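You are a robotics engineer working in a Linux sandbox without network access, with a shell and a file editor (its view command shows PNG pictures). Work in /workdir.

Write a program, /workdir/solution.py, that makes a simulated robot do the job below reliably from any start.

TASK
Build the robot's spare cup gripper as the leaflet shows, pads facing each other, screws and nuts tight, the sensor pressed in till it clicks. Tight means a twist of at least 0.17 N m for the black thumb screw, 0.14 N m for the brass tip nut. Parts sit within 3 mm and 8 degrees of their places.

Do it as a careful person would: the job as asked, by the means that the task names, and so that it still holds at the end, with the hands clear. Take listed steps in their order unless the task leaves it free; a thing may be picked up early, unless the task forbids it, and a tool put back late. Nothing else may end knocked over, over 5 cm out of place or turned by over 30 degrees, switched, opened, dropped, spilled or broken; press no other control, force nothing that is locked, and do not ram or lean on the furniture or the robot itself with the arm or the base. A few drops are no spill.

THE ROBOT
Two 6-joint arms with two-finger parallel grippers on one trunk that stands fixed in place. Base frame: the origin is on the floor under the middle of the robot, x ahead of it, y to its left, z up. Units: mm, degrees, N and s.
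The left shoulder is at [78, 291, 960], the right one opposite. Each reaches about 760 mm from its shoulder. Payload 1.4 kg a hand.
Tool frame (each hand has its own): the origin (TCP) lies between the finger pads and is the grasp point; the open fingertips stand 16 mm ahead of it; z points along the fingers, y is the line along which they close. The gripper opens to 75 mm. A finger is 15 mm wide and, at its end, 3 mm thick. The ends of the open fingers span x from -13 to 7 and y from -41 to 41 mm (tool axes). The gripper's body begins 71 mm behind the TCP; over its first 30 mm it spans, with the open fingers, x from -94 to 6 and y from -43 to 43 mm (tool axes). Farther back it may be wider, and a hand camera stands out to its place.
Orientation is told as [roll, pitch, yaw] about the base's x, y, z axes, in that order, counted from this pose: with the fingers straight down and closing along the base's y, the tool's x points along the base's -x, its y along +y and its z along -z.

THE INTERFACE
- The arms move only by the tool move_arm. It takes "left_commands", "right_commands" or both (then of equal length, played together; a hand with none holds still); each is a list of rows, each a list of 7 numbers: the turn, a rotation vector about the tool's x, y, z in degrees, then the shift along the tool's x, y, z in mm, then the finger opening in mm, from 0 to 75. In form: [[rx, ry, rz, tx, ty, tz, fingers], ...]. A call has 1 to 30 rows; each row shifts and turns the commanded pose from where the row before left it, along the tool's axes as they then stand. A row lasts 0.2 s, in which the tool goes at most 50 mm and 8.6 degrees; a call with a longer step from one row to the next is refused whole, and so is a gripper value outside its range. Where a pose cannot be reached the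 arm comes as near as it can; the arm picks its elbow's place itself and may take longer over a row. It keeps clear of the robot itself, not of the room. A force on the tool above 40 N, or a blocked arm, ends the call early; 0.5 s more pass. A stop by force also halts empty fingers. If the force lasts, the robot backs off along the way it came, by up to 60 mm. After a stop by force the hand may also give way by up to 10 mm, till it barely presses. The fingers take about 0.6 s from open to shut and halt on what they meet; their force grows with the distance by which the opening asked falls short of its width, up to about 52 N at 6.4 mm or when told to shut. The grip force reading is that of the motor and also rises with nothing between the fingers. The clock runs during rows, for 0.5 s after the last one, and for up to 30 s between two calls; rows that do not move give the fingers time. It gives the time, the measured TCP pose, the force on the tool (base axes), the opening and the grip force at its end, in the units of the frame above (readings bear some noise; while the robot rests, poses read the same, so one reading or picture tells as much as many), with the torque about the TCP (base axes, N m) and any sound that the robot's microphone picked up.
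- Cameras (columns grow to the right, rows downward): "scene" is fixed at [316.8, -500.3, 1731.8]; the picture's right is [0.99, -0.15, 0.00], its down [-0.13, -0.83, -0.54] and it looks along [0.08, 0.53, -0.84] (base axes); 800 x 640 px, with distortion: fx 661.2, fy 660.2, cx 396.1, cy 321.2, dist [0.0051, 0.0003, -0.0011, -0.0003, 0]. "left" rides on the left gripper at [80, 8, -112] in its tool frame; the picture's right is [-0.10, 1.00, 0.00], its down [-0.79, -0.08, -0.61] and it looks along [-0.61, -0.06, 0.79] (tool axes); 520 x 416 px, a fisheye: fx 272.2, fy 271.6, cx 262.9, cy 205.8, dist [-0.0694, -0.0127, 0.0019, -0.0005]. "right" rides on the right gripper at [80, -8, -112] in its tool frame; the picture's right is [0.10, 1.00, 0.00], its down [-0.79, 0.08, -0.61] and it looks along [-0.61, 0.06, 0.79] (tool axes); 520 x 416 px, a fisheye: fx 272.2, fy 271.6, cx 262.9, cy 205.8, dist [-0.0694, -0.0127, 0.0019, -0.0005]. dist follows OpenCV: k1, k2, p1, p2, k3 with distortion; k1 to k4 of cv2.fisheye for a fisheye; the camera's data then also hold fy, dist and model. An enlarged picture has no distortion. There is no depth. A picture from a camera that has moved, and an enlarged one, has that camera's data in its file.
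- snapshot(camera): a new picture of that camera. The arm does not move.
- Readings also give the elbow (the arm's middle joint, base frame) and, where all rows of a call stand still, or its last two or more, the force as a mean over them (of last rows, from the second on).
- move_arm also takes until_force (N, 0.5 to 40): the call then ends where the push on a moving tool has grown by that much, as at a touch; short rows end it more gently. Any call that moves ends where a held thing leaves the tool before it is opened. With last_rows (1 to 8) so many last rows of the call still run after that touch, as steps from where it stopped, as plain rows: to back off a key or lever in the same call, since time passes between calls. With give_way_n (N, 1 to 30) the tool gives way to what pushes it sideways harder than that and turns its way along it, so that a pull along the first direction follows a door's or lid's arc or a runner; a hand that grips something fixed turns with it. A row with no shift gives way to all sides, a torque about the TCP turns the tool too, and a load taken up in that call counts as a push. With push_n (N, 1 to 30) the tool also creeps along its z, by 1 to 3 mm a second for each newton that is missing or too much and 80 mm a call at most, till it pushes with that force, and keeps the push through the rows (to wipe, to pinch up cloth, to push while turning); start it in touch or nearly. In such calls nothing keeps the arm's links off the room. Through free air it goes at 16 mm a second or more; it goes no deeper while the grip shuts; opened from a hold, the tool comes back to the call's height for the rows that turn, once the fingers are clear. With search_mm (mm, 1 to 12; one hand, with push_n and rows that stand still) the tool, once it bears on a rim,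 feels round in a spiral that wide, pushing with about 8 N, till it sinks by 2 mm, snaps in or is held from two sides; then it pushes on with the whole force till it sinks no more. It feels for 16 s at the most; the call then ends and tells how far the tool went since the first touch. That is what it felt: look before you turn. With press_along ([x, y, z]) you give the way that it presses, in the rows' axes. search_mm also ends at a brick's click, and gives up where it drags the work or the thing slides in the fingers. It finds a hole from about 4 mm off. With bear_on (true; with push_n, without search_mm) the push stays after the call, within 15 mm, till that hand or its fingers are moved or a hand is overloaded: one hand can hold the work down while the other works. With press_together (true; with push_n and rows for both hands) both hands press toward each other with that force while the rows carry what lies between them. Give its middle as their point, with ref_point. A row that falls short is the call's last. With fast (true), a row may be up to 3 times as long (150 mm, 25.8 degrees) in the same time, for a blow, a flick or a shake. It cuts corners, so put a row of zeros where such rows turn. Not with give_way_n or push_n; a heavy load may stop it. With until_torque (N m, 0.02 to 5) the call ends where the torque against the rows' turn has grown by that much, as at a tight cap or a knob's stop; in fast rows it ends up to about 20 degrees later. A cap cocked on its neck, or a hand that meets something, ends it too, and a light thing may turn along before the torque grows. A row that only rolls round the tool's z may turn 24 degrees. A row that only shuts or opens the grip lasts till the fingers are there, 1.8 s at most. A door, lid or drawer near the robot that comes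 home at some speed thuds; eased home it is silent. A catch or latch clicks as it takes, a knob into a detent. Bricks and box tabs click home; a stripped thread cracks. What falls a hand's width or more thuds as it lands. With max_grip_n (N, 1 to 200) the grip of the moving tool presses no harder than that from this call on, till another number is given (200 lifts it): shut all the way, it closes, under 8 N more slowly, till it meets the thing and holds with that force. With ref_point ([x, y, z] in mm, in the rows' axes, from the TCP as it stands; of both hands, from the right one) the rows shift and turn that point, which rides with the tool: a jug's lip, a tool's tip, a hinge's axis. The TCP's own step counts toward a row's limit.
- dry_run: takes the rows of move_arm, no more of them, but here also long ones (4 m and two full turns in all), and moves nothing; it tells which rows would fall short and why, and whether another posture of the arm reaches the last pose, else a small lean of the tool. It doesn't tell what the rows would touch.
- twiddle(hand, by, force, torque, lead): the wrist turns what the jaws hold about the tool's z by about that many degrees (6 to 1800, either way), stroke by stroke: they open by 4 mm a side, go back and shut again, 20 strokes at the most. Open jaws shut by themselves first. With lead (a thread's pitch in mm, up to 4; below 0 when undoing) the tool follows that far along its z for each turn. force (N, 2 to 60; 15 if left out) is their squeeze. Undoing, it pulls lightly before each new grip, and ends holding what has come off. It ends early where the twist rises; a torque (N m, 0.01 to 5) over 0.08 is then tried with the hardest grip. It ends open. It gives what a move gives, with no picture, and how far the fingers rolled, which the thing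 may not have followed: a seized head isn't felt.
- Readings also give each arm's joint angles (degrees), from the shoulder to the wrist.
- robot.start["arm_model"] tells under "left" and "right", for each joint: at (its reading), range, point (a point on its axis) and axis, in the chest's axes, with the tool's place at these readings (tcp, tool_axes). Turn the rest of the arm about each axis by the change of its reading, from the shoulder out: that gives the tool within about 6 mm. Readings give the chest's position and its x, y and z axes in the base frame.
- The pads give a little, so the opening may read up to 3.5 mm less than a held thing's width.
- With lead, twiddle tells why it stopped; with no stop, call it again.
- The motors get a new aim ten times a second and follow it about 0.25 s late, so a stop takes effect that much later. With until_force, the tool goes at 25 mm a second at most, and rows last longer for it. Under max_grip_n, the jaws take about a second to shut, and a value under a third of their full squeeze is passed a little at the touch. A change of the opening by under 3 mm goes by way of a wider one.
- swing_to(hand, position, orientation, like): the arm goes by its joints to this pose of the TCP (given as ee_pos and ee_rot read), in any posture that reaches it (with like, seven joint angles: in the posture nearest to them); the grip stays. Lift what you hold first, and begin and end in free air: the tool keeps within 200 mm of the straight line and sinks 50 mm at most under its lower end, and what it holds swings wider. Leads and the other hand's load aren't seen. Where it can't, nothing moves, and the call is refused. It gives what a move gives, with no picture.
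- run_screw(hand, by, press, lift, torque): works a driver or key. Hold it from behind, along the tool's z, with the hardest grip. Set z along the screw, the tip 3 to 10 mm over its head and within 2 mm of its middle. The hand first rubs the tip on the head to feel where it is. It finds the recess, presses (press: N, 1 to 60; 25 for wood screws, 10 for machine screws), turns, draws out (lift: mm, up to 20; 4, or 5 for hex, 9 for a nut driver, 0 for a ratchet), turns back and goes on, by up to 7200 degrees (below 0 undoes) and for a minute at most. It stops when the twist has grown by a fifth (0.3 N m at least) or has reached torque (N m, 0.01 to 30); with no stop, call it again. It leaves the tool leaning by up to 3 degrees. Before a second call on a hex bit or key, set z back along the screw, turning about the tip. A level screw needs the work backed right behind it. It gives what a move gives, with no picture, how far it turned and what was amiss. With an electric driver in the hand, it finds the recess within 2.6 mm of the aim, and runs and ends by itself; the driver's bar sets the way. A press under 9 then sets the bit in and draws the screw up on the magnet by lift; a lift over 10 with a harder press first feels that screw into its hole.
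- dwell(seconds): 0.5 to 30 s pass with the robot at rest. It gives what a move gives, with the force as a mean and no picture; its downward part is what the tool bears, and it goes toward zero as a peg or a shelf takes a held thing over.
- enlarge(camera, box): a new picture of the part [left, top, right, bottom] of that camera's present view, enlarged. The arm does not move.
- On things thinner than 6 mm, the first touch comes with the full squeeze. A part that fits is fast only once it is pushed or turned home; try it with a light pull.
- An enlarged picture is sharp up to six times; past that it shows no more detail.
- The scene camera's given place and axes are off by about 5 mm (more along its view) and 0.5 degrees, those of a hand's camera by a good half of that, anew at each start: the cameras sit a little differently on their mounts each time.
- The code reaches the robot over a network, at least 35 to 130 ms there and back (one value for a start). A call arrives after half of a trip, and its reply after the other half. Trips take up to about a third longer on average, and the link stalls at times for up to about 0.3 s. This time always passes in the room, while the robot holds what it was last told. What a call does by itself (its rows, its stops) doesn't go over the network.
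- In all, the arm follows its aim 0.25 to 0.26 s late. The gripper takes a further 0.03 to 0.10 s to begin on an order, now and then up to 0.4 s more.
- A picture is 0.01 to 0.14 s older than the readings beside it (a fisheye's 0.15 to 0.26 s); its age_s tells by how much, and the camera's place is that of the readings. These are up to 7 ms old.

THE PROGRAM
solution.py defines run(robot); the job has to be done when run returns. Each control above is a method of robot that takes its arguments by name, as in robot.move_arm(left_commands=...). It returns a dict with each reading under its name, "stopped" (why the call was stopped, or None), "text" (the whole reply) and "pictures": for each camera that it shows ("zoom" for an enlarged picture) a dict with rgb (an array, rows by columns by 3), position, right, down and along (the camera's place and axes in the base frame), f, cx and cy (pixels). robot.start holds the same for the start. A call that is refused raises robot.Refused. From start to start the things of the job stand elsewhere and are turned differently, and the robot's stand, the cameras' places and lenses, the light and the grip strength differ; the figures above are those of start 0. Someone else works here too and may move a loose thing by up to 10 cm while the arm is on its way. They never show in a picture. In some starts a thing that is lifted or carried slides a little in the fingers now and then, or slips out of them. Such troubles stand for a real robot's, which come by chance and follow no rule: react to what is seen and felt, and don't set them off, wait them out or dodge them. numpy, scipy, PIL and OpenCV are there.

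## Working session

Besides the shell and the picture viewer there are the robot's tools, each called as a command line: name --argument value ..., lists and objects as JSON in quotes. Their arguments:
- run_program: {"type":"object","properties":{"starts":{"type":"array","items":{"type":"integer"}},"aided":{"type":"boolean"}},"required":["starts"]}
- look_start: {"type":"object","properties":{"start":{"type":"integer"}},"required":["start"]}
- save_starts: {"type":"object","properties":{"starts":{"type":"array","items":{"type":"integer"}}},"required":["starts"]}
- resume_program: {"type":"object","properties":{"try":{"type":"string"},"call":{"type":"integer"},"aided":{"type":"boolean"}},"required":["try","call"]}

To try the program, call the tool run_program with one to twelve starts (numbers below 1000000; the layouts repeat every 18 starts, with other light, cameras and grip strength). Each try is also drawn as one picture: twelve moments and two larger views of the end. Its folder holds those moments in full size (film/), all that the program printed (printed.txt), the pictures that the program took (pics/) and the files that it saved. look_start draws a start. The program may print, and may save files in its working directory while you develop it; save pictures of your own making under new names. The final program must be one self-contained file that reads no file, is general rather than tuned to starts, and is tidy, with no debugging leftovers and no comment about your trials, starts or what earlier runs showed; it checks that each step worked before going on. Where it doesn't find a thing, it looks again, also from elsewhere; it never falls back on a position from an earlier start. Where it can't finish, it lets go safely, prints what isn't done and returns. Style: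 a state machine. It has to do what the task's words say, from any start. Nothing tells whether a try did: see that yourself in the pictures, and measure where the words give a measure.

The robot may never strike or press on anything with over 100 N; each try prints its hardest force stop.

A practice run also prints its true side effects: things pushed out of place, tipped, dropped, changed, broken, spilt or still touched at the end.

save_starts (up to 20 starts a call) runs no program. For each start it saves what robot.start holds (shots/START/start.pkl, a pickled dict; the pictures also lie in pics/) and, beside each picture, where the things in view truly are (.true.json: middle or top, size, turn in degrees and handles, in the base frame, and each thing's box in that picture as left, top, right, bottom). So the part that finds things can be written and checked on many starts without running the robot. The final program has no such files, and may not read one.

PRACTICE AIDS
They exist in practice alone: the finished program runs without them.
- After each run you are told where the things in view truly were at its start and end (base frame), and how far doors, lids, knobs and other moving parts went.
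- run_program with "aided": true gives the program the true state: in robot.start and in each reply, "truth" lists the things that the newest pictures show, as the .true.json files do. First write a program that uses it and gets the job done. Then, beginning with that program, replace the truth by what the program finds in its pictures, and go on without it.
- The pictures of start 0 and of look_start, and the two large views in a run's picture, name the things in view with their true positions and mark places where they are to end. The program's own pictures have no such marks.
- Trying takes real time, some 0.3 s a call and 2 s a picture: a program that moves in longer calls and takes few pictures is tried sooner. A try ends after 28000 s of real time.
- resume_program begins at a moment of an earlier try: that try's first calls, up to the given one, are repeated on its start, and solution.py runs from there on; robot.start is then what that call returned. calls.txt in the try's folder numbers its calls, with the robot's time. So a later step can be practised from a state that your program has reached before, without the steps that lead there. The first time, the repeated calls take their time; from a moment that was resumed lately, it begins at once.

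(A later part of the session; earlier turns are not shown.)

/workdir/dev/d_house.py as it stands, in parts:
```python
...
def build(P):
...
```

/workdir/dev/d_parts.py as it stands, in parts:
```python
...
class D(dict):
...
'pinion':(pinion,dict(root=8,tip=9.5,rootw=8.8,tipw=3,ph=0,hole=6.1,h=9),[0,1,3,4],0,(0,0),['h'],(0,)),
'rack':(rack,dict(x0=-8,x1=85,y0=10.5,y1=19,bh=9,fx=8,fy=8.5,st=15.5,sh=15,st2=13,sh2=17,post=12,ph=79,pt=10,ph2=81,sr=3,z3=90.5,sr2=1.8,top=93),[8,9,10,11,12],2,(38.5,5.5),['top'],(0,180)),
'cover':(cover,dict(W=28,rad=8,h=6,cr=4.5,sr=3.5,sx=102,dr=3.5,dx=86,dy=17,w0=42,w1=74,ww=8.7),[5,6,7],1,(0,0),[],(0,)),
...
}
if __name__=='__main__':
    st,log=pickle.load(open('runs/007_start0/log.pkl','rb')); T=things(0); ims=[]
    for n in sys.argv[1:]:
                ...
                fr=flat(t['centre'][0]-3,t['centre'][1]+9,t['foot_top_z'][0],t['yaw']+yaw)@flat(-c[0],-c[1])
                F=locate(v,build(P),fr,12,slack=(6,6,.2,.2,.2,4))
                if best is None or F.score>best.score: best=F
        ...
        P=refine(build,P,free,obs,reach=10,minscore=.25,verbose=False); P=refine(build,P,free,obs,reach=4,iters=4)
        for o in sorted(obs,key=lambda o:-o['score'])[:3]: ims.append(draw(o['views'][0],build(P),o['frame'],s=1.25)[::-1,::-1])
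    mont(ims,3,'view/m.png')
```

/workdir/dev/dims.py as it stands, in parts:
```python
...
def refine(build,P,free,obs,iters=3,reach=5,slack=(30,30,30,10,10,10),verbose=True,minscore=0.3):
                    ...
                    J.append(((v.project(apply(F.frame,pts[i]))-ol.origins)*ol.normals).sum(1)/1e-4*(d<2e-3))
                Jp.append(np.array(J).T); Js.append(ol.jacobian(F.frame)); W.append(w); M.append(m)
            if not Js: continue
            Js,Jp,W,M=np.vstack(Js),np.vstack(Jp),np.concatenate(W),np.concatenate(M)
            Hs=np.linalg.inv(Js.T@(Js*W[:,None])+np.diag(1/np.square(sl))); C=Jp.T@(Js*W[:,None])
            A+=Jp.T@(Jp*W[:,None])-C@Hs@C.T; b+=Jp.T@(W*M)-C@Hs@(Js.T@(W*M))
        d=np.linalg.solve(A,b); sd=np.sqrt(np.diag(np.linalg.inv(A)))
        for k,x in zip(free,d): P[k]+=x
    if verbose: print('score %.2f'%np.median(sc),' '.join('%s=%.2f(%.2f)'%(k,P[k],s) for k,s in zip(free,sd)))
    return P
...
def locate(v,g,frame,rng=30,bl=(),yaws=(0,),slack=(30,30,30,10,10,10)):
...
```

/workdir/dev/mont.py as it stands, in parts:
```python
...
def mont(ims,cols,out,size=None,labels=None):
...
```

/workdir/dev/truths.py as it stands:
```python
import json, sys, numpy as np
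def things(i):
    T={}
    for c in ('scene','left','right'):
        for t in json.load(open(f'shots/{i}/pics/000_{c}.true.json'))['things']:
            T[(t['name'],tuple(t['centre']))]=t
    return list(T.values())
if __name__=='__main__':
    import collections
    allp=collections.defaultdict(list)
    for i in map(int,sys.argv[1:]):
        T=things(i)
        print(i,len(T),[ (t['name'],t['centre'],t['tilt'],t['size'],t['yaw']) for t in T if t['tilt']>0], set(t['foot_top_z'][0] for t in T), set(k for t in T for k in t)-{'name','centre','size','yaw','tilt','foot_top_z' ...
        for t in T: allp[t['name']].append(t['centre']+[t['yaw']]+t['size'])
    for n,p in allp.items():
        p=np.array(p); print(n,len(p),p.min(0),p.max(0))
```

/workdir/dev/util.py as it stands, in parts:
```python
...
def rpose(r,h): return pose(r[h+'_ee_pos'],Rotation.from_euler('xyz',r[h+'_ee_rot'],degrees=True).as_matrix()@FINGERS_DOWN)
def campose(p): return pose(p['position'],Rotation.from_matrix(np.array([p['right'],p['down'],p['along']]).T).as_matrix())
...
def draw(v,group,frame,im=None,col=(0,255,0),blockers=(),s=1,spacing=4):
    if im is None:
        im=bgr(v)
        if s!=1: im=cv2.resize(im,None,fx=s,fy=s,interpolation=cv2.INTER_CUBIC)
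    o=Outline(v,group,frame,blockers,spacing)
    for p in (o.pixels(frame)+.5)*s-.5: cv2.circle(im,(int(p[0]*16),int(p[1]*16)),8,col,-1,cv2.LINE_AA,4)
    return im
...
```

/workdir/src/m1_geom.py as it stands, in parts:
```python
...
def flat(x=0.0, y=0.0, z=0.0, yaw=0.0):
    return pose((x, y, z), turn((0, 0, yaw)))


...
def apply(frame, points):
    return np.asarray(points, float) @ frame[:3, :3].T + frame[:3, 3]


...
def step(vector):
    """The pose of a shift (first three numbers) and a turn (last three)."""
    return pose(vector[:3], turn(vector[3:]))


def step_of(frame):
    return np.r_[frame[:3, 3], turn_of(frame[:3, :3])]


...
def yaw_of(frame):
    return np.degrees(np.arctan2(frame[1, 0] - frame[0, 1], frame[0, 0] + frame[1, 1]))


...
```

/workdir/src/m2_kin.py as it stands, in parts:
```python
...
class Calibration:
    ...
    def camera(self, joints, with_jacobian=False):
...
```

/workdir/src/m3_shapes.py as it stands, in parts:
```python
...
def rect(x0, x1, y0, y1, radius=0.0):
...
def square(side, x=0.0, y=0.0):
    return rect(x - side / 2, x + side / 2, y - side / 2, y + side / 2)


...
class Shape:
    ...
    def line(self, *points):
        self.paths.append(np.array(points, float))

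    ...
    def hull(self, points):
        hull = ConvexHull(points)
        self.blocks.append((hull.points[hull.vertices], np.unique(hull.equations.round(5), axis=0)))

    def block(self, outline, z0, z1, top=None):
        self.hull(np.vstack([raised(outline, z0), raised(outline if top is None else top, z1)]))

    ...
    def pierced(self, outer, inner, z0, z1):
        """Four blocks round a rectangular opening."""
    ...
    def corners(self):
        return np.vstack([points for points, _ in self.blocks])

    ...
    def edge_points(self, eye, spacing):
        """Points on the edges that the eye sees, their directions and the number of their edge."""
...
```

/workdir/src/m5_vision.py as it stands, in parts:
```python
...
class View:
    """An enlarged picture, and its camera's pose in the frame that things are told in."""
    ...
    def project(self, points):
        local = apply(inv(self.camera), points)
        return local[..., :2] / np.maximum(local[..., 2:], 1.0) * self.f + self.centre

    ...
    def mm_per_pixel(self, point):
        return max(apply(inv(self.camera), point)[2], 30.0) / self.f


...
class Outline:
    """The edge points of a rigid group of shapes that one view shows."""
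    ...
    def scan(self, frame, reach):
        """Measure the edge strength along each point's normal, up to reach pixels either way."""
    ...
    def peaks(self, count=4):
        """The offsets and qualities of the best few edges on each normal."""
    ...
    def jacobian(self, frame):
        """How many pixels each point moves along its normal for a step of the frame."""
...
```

View /workdir/view/m.png

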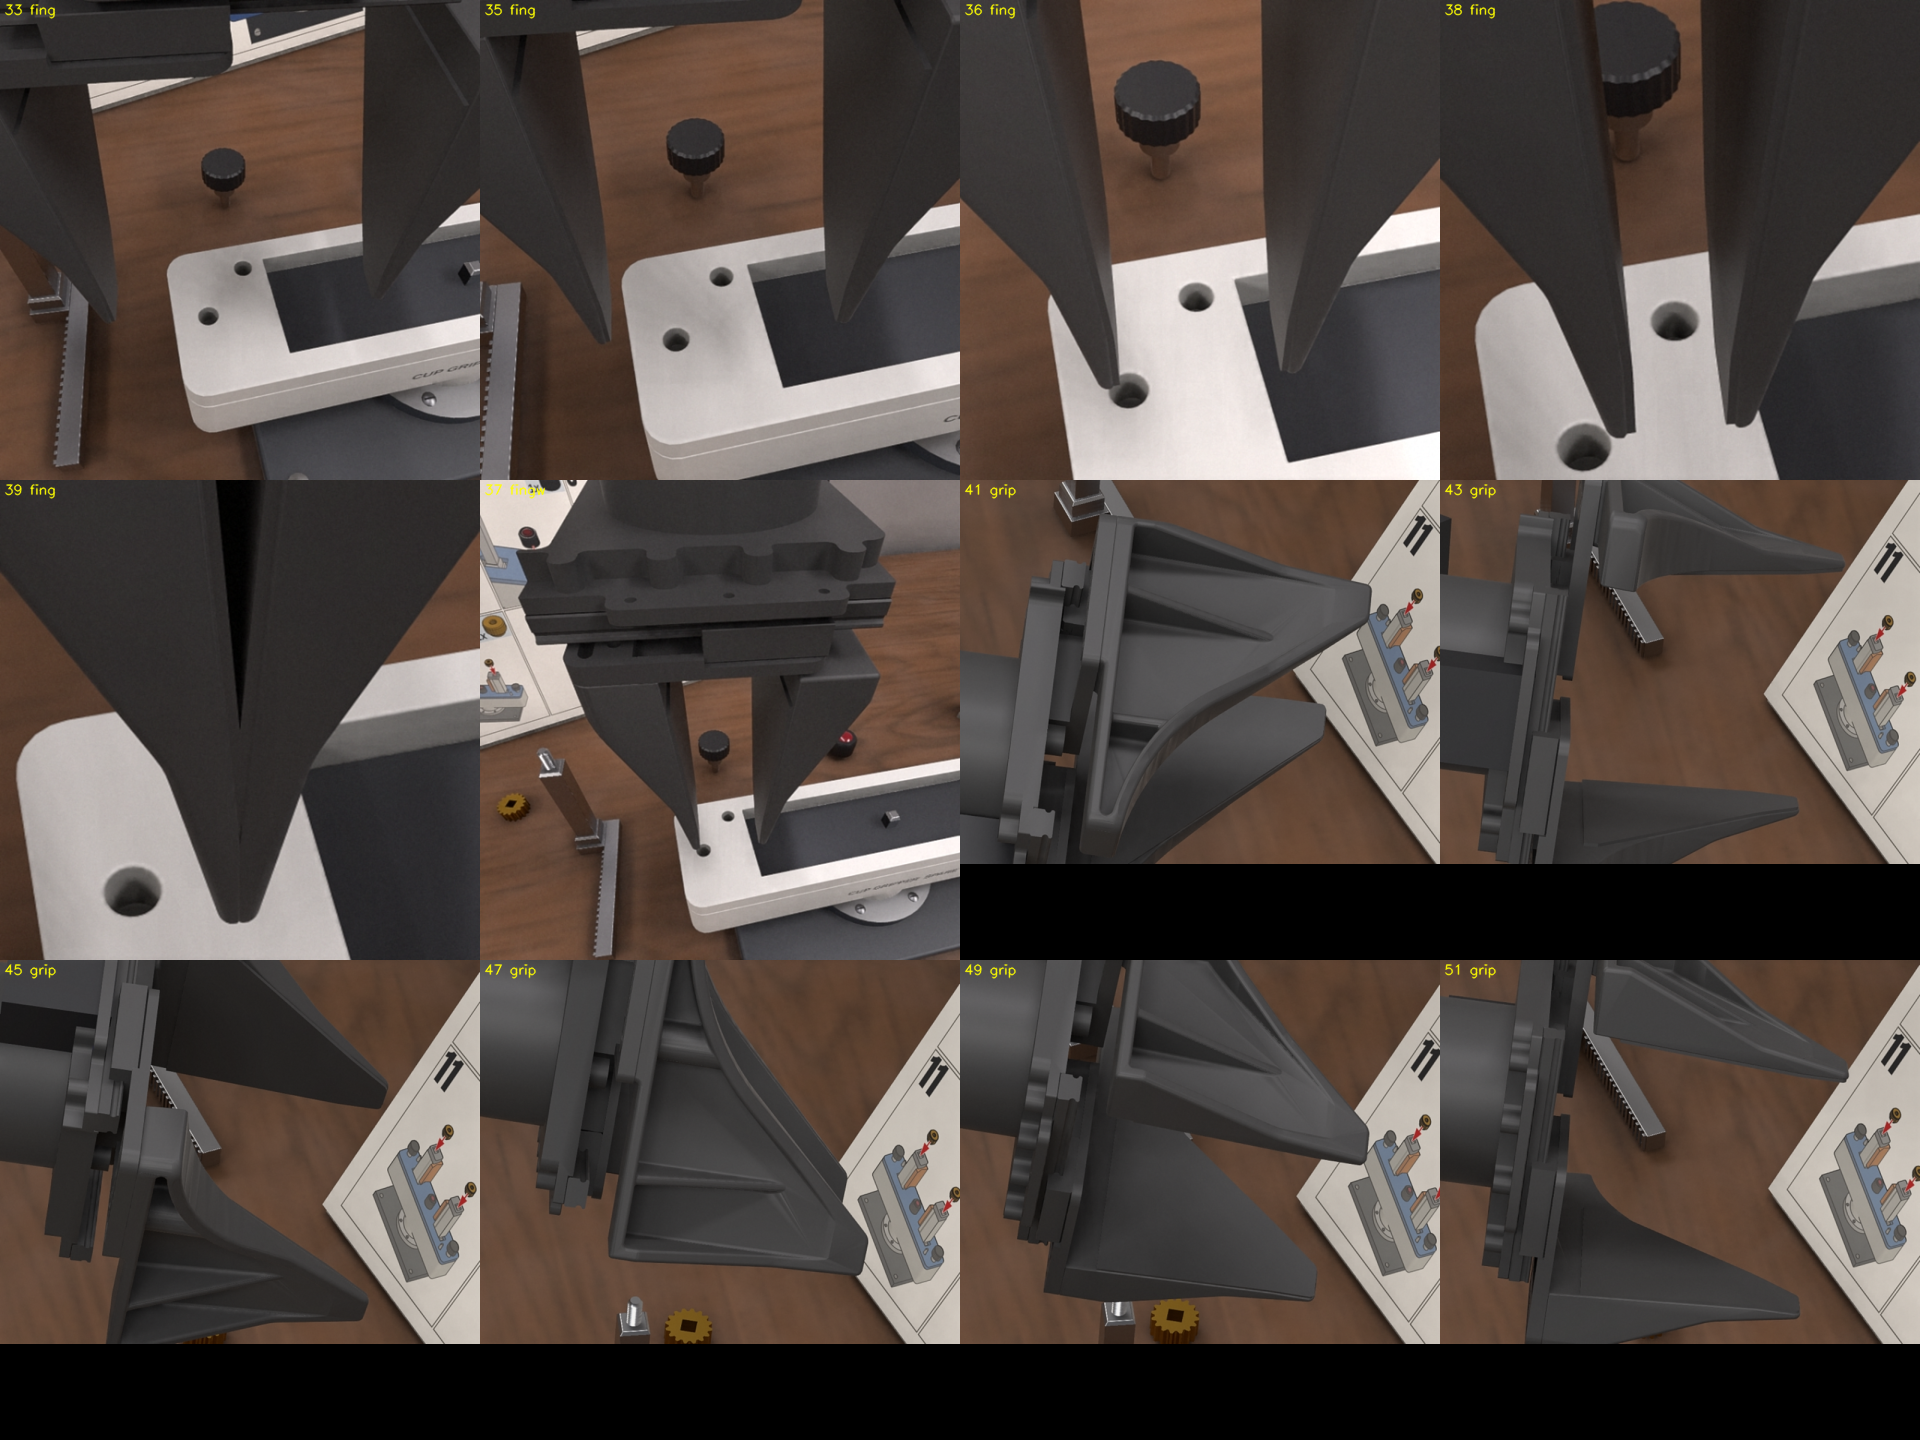

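```bash
cd /workdir && cat > dev/d_fing.py <<'E'
from d_parts import *
P=dict(xa=5.5,xb=-6,t0=2.3,z1=-6,x1=6,t1=6,xc=5,t2=26,zb=-62,xd=-42,gd=1.5,xi=6,gi=3,zk=-8,xk=-21,xj=6,xo=-18,xp=-40,tp=18)
def finger_shape(P):
    P=D(P); s=Shape('jaw')
    a0,b0=(P.xa,0,16),(P.xb,0,16); a1,b1=(P.xa,P.t0,16),(P.xb,P.t0,16)
    s.line((P.xd,P.gd,-42),(P.xk,0,P.zk),b0,a0,(P.xj,0,P.zk),(P.xi,P.gi,P.zb))
    s.line(a0,a1,(P.x1,P.t1,P.z1),(P.xc,P.t2,P.zb))
    s.line(a1,b1,(P.xo,P.t1,P.z1),(P.xp,P.tp,-42))
    s.hull([a0,b0,a1,b1,(P.xk,0,P.zk),(P.xj,0,P.zk),(P.x1,P.t1,P.z1),(P.xo,P.t1,P.z1)])
    s.hull([(P.xk,0,P.zk),(P.xj,0,P.zk),(P.x1,P.t1,P.z1),(P.xo,P.t1,P.z1),(P.xd,P.gd,-42),(P.xp,P.tp,-42),(P.xi,P.gi,P.zb),(P.xc,P.t2,P.zb),(-55,P.gi,P.zb),(-55,P.t2,P.zb)])
    return s
def mirrored(s):
    m=Shape('m'); k=np.array([1,-1,1])
    for p in s.paths: m.line(*(p*k))
    for p,_ in s.blocks: m.hull(p*k)
    return m
def jaws(P,op):
    s=finger_shape(P); return [(s,flat(y=op/2)),(mirrored(s),flat(y=-op/2))]
if __name__=='__main__':
    import dims
    st,log=pickle.load(open('runs/007_start0/log.pkl','rb'))
    # treat every view with its own opening by shifting the camera for each finger
    from scipy.optimize import least_squares
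    sets=[]
    for h,idx in (('left',range(33,40)),('right',range(82,89))):
        sets.append([[(View(log[i]['pic'],inv(rpose(log[i]['read'],h))@campose(log[i]['pic'])),log[i]['read'][h+'_opening']) for i in idx],np.eye(4),np.array([3,3,3,.3,.3,.3])])
    for i in range(41,52,2):
        v=View(log[i]['pic'],inv(log[i]['tool'])@campose(log[i]['pic']))
        best=max(((locate(v,jaws(P,op),np.eye(4),25,slack=(10,10,10,1,1,1)),op) for op in (75,60,50)),key=lambda x:x[0].score)
        print(i,best[1],best[0].score,step_of(best[0].frame)); sets.append([[(v,best[1])],best[0].frame,np.array([10,10,10,1,1,1])])
    for s in sets[:2]:
        v,op=s[0][3]; F=locate(v,jaws(P,op),np.eye(4),8,slack=(3,3,3,.3,.3,.3)); s[1]=F.frame; print(F.score,step_of(F.frame))
    keys=[k for k in P if k not in('zb',)]; P0=dict(P)
    from scipy.spatial import cKDTree
    for reach in (16,16,12,12,8,8,5,5,3,3,3):
        n=len(keys); N=n+6*len(sets); A=np.zeros((N,N)); b=np.zeros(N); A[:n,:n]=np.eye(n)*.1; b[:n]=[.1*(P0[k]-P[k]) for k in keys]; sc=[]
        for si,(vs,fr,sl) in enumerate(sets):
            ix=np.r_[np.arange(n),n+6*si+np.arange(6)]; A[np.ix_(ix[n:],ix[n:])]+=np.diag(sl**-2.); b[ix[n:]]-=step_of(fr)/sl**2
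            for v,op in vs:
                ol=Outline(v,jaws(P,op),fr,(),5); ol.scan(fr,reach+2); off,q=ol.peaks()
                w=q*np.exp(-.5*(off/(reach/2))**2); k=w.argmax(1); m=off[np.arange(len(k)),k]; w=w.max(1); sc.append(w.mean()); w=w**2*.3
                J=[]
                for key in keys:
                    pts=[]
                    for sh,pl in jaws({**P,key:P[key]+1e-4},op):
                        mm=v.mm_per_pixel(apply(fr@pl,sh.corners().mean(0))); sh.hides=lambda p,e,gr: np.zeros(len(p),bool)
                        pts.append(apply(pl,sh.edge_points(apply(inv(fr@pl),v.camera[:3,3]),5*mm)[0]))
                    pts=np.vstack(pts); d,i=cKDTree(pts).query(ol.points)
                    J.append(((v.project(apply(fr,pts[i]))-ol.origins)*ol.normals).sum(1)/1e-4*(d<2e-3))
                J=np.c_[np.array(J).T,ol.jacobian(fr)]; A[np.ix_(ix,ix)]+=J.T@(J*w[:,None]); b[ix]+=J.T@(w*m)
        d=np.linalg.solve(A,b); sd=np.sqrt(np.diag(np.linalg.inv(A)))
        for k,x in zip(keys,d): P[k]+=x
        for si,s in enumerate(sets): s[1]=s[1]@step(d[n+6*si:n+6*si+6])
    print(np.array(sc)); print(' '.join('%s=%.2f(%.2f)'%(k,P[k],s) for k,s in zip(keys,sd)))
    for s in sets: print(step_of(s[1]))
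    ims=[draw(v,jaws(P,op),sets[0][1])[::-1,::-1] for v,op in [sets[0][0][k] for k in (0,3,5,6)]]+[draw(v,jaws(P,op),sets[1][1])[::-1,::-1] for v,op in [sets[1][0][k] for k in (2,4)]]+[draw(s[0][0][0],jaws(P,s[0][0][1]),s[1]) for s in sets[2:]]
    mont(ims,4,'view/m.png',480)
E
OMP_NUM_THREADS=1 python dev/d_fing.py
```

```text
41 75 0.2654558397129375 [-1.83  2.32  3.53 -1.2   0.8   0.16]
43 75 0.4768007429184968 [-12.39   2.     3.77  -1.19   0.45   1.88]
45 75 0.2966091311078817 [ 8.5   3.29  4.1  -0.32  1.2   0.07]
47 60 0.39160755587583934 [ 6.37 -3.67  3.26 -1.66 -0.31  0.77]
49 75 0.3784023268418923 [ 5.66 -0.42  2.97 -0.    0.19 -0.28]
51 75 0.40474030563951824 [26.16 -8.01 -0.26  0.35  0.75 -1.04]
0.45817659495385266 [ 2.43 -0.15  4.15  0.26  0.23 -0.41]
0.5150425634416992 [ 2.94 -4.76  0.17 -0.5  -0.12 -0.23]
[0.57 0.62 0.61 0.57 0.59 0.31 0.15 0.47 0.57 0.68 0.58 0.61 0.36 0.26 0.39 0.62 0.65 0.35 0.59 0.62]
xa=8.31(0.90) xb=-3.52(0.90) t0=2.24(0.07) z1=-11.92(0.27) x1=8.56(0.89) t1=6.81(0.08) xc=8.17(0.90) t2=27.05(0.11) xd=-52.39(0.93) gd=2.30(0.05) xi=9.71(0.90) gi=2.81(0.03) zk=0.07(0.39) xk=-17.15(0.93) xj=8.30(0.89) xo=-21.65(0.92) xp=-40.11(0.97) tp=20.25(0.32)
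[ 0.53 -0.23  3.15  0.53  0.2   0.1 ]
[ 0.82 -4.76 -2.31 -0.32 -0.46 -0.32]
[-0.16 -4.79  2.97 -1.03 -0.61 -0.26]
[-1.28 -0.66  7.3  -1.32  1.28 -0.52]
[ 4.49  1.13  3.64 -0.68  3.41  1.12]
[ 7.5  -0.57  3.17 -0.98 -1.69 -4.08]
[ 6.59 -5.99  2.25  0.31  1.04 -0.08]
[ 34.96 -13.14  -1.79   0.57   0.58   1.58]
```

View /workdir/view/m.png

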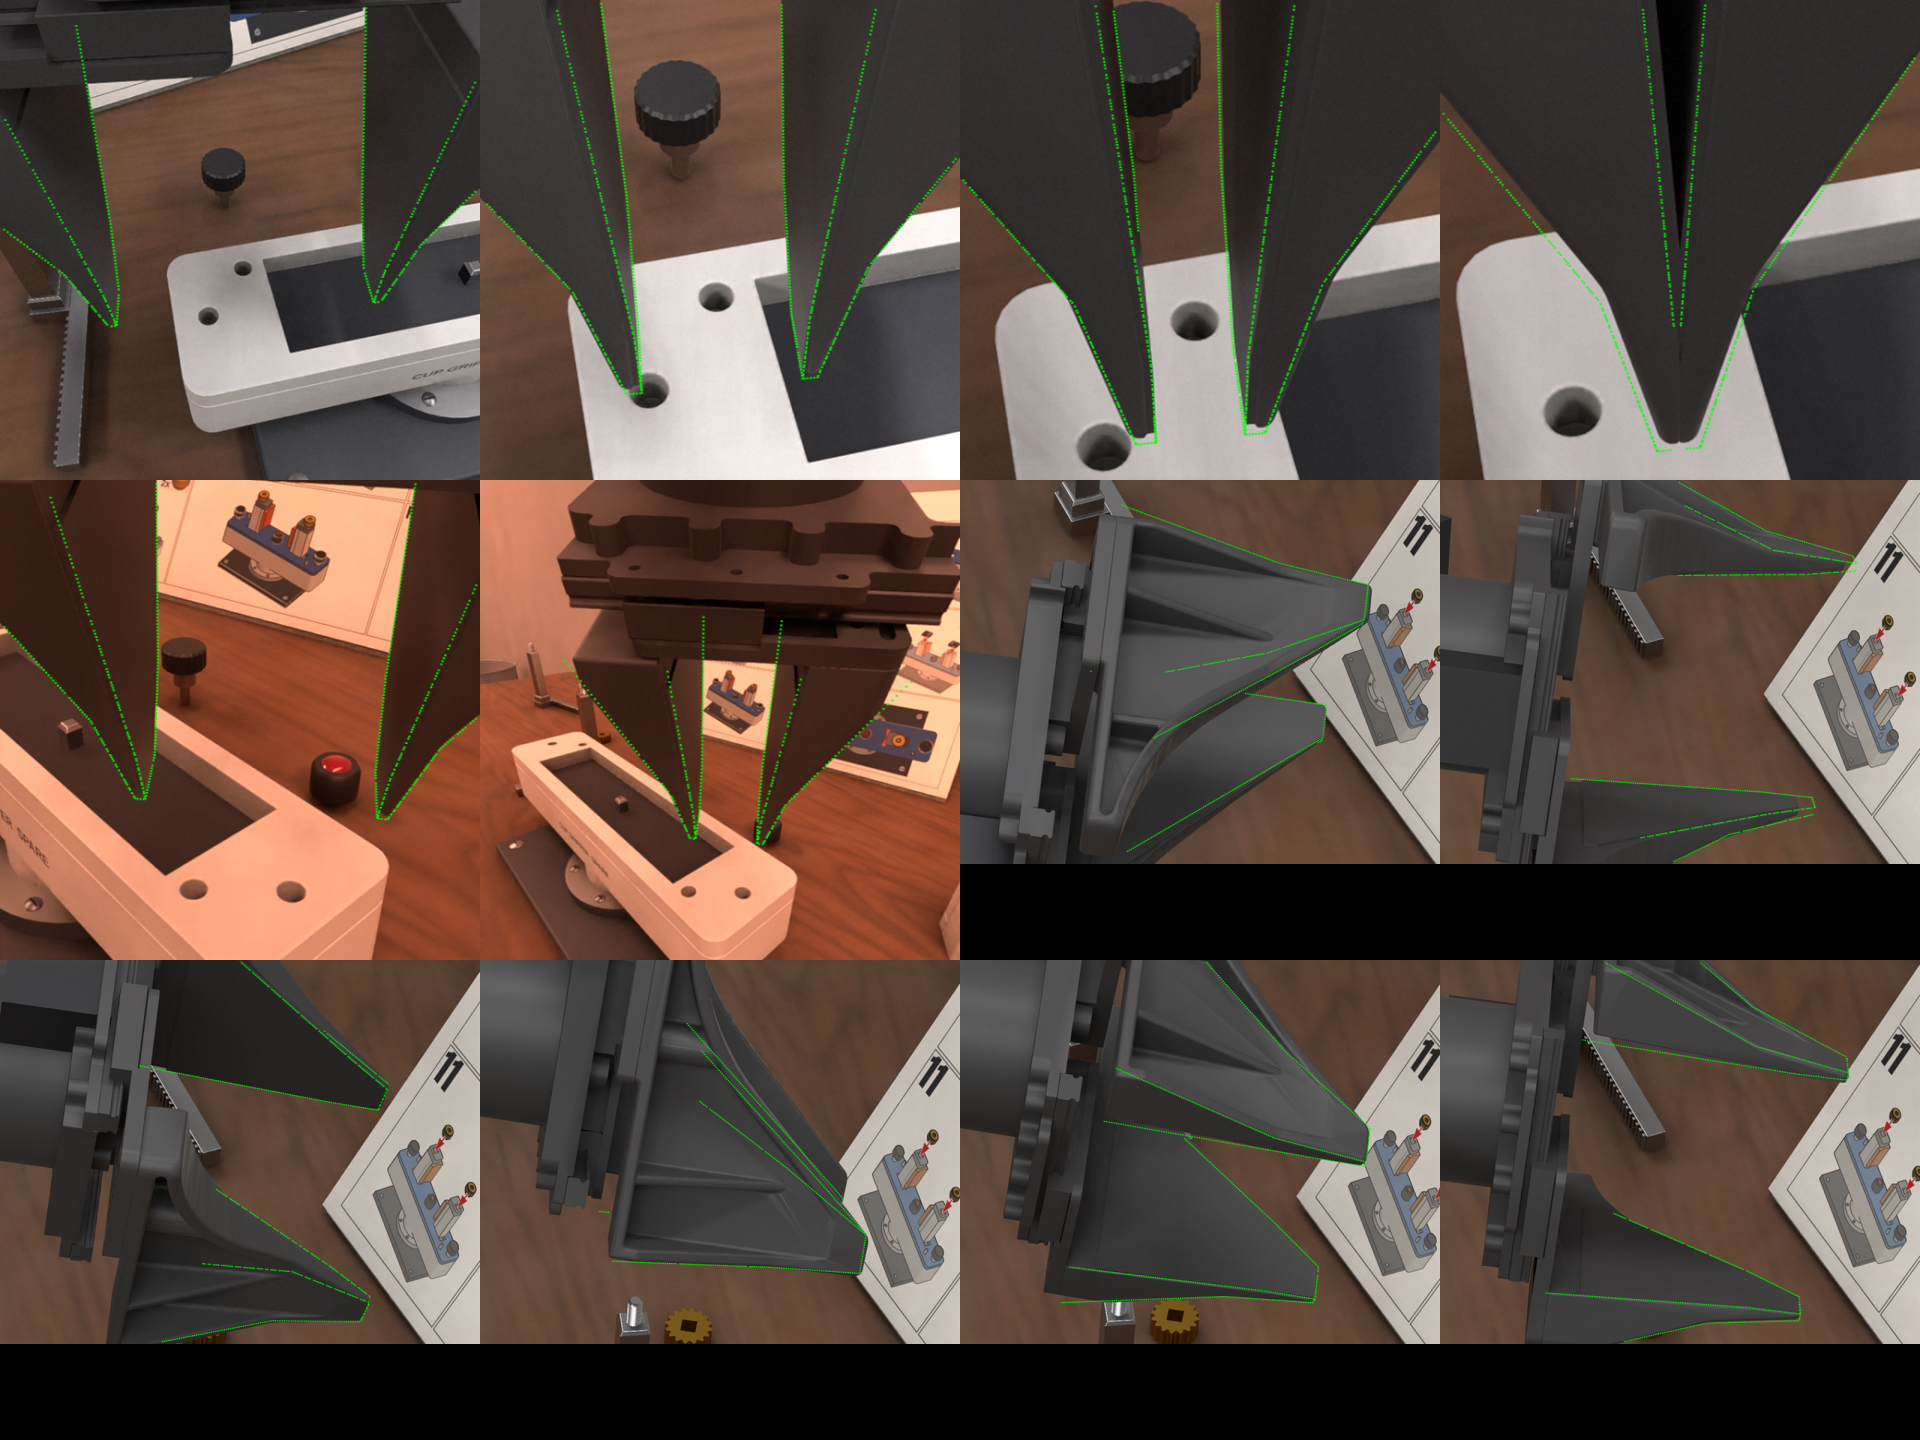

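```bash
cd /workdir && python - <<'E'
s=open('dev/d_fing.py').read()
s=s.replace("P=dict(xa=5.5,xb=-6,t0=2.3,z1=-6,x1=6,t1=6,xc=5,t2=26,zb=-62,xd=-42,gd=1.5,xi=6,gi=3,zk=-8,xk=-21,xj=6,xo=-18,xp=-40,tp=18)",
"P=dict(xa=6,xb=-5.8,t0=2.3,z1=-12,x1=6,t1=6.8,xc=6,t2=22.2,zb=-50,xd=-54.7,gd=2.3,xi=6,gi=2.3,zk=0,xk=-19.5,xj=6,xo=-24,xp=-43,tp=20,cut=1.5)")
s=s.replace("""a0,b0=(P.xa,0,16),(P.xb,0,16); a1,b1=(P.xa,P.t0,16),(P.xb,P.t0,16)""","""a0,b0=(P.xa-P.cut*.5,0,16-P.cut*.3),(P.xb,0,16); a1,b1=(P.xa-P.cut*.5,P.t0,16-P.cut*.3),(P.xb,P.t0,16)""")
s=s.replace("range(33,40)","range(33,39)").replace("range(82,89)","range(82,88)").replace("k not in('zb',)","k not in('zb','xa','x1','xc','xi','xj')").replace("(0,3,5,6)","(0,3,5,4)")
s=s.replace("    ims=[draw","    pickle.dump(P,open('dev/fingP.pkl','wb'))\n    ims=[draw")
open('dev/d_fing.py','w').write(s)
E
OMP_NUM_THREADS=1 python dev/d_fing.py | tail -10
cat > dev/d_fing2.py <<'E'
from d_fing import *
P=pickle.load(open('dev/fingP.pkl','rb')); R=[]
def rectify(p,f=420,n=520):
    K=np.array([[p['f'],0,p['cx']-.5],[0,p['fy'],p['cy']-.5],[0,0,1]]); K2=np.array([[f,0,n/2-.5],[0,f,n/2-.5],[0,0,1]])
    m=cv2.fisheye.initUndistortRectifyMap(K,np.array(p['dist']),np.eye(3),K2,(n,n),cv2.CV_32FC1)
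    return dict(rgb=cv2.remap(np.asarray(p['rgb']),*m,cv2.INTER_CUBIC),f=f,cx=n/2,cy=n/2)
for d in sorted(glob.glob('shots/*/start.pkl')):
    st=pickle.load(open(d,'rb'))
    for h in ('left','right'):
        p=st['pictures'][h]; v=View(rectify(p),inv(rpose(st,h))@campose(p))
        F=locate(v,jaws(P,st[h+'_opening']),np.eye(4),10,slack=(3,3,3,.2,.2,.2)); R.append(np.r_[step_of(F.frame),F.score,v.camera[:3,3]])
R=np.array(R); print(R[:10]); g=R[:,6]>.4; print(g.sum(),R[g].mean(0),R[g].std(0))
E
OMP_NUM_THREADS=1 python dev/d_fing2.py
```

```text
[0.63 0.64 0.7  0.5  0.63 0.6  0.52 0.63 0.7  0.78 0.73 0.62 0.62 0.61 0.71 0.63 0.72 0.62]
xb=-5.34(0.12) t0=2.84(0.04) z1=-12.36(0.21) t1=7.73(0.05) t2=23.40(0.10) xd=-57.49(0.19) gd=2.97(0.05) gi=3.23(0.03) zk=3.12(0.29) xk=-16.89(0.25) xo=-24.37(0.22) xp=-41.53(0.30) tp=21.65(0.21) cut=0.63(0.16)
[ 2.35 -0.39  3.39 -0.02  0.49 -0.12]
[ 2.24 -4.65 -1.34 -0.01 -0.08 -0.13]
[ 4.18 -8.63  4.18 -0.03  0.99 -0.14]
[-9.35  1.39  2.36 -0.7  -1.4   1.33]
[ 6.56  1.12  3.68 -0.4   0.7   0.45]
[  3.22 -14.55   3.18   0.59   0.86   1.75]
[ 15.8  -16.6    0.31   0.25   0.47   0.59]
[25.07 -7.94 -0.99  0.58  0.7   1.46]
[[   2.41   -0.32    2.88    0.01    0.13   -0.11    0.6    80.98    7.53 -110.77]
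 [   2.41   -5.03   -1.67    0.03   -0.06    0.14    0.65   80.52   -8.78 -112.72]
 [   0.96   -2.82    2.43    0.1     0.      0.1     0.62   79.7     7.17 -110.75]
 [   2.24   -0.46   -4.73    0.22   -0.03    0.      0.55   79.1    -7.99 -112.31]
 [   0.73   -3.32    2.92    0.16    0.05   -0.16    0.66   79.78    8.25 -110.77]
 [  -2.08    2.34    0.14    0.06    0.01    0.04    0.59   80.1    -6.87 -112.27]
 [  -1.98    3.46    4.68   -0.05   -0.1     0.08    0.64   80.24    8.16 -110.98]
 [   2.74    2.89   -4.53   -0.03   -0.06    0.13    0.55   80.98   -7.61 -112.21]
 [  -0.39   -3.11   -1.58    0.27   -0.13   -0.1     0.67   80.6     7.9  -110.59]
 [   1.89    1.16    3.85    0.04    0.01    0.05    0.7    80.94   -8.38 -112.18]]
52 [   0.05   -0.54   -0.58    0.03   -0.04    0.01    0.63   80.02   -0.13 -111.53] [2.26 2.12 2.88 0.13 0.07 0.13 0.05 0.6  7.86 0.83]
```

```bash
cd /workdir && python - <<'E'
s=open('dev/d_parts.py').read()
s=s.replace("dict(x0=-8,x1=85,y0=10.5,y1=19,bh=9,fx=8,fy=8.5,st=15.5,sh=15,st2=13,sh2=17,post=12,ph=79,pt=10,ph2=81,sr=3,z3=90.5,sr2=1.8,top=93),[8,9,10,11,12],2,(38.5,5.5),['top']","dict(x0=-11,x1=82,y0=10,y1=19,bh=9.6,fx=10.5,fy=9,st=16,sh=16.5,st2=13.6,sh2=18,post=12,ph=79.5,pt=10,ph2=81,sr=2.6,z3=90.5,sr2=1.6,top=93),[8,9,10,11,12],2,(35.5,5.5),['top']")
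s=s.replace("M={","""def shaft(P):
    P=D(P); s=Shape('h'); o=rect(-114,114,-28,28,8); pk=rect(-78,78,-19.5,19.5)
    s.rim(o,0); s.rim(pk,0); s.rim(pk,-P.pd); s.pierced(o,pk,-P.pd,0); s.block(o,-37,-P.pd)
    s.box(square(P.w),-P.pd,P.z1); s.rim(square(P.w2),P.z2); s.block(square(P.w),P.z1,P.z2,square(P.w2))
    return [(s,np.eye(4))]
M={'shaft':(shaft,dict(pd=9.75,w=6,z1=-2.5,w2=4,z2=-1),[28,29,30,31,32],16,(0,0),[],(0,)),""")
s=s.replace("ims=[]\n","ims=[]; H=pickle.load(open('dev/calobj_005_start0.pkl','rb'))[0]; T.append(dict(centre=[H[0,3]+3,H[1,3]-9],foot_top_z=[810],yaw=yaw_of(H)))\n")
s=s.replace("F=locate(v,build(P),fr,12,","F=locate(v,build(P),fr,12 if n!='shaft' else 3,")
s=s.replace("ims.append(draw(o['views'][0],build(P),o['frame'],s=1.25)[::-1,::-1])","ims.append(draw(o['views'][0],build(P),o['frame'],s=2,spacing=8)[::-1,::-1][100:800,250:850])")
open('dev/d_parts.py','w').write(s)
E
OMP_NUM_THREADS=1 python dev/d_parts.py shaft rack
```

```text
shaft 28 0.76 [476.99 165.33 810.3 ] 90.8 90.69322621718172
shaft 29 0.71 [476.79 167.46 809.46] 91.4 90.69322621718172
shaft 30 0.82 [477.68 166.3  809.55] 90.5 90.69322621718172
shaft 31 0.74 [477.4  166.63 809.6 ] 90.9 90.69322621718172
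shaft 32 0.72 [477.03 165.62 809.37] 90.5 90.69322621718172
score 0.75 pd=9.73(0.02) w=5.96(0.02) z1=-2.38(0.02) w2=3.97(0.03) z2=-0.88(0.02)
rack 8 0.6 [538.59 341.96 740.01] 176.5 -5.0
rack 9 0.61 [537.08 339.98 740.05] 176.1 -5.0
rack 10 0.59 [537.15 342.09 740.01] 176.2 -5.0
rack 11 0.63 [536.36 341.53 739.8 ] 175.8 -5.0
rack 12 0.68 [537.9  342.28 740.05] 176.1 -5.0
score 0.62 x0=-10.82(0.12) x1=82.02(0.10) y0=9.78(0.05) y1=18.78(0.05) bh=9.69(0.08) fx=10.32(0.06) fy=9.26(0.08) st=16.11(0.08) sh=16.91(0.13) st2=13.84(0.12) sh2=18.22(0.12) post=11.83(0.04) ph=79.58(0.13) pt=10.55(0.11) ph2=81.01(0.12) sr=2.28(0.06) z3=90.50(1.41) sr2=2.32(0.11)
```

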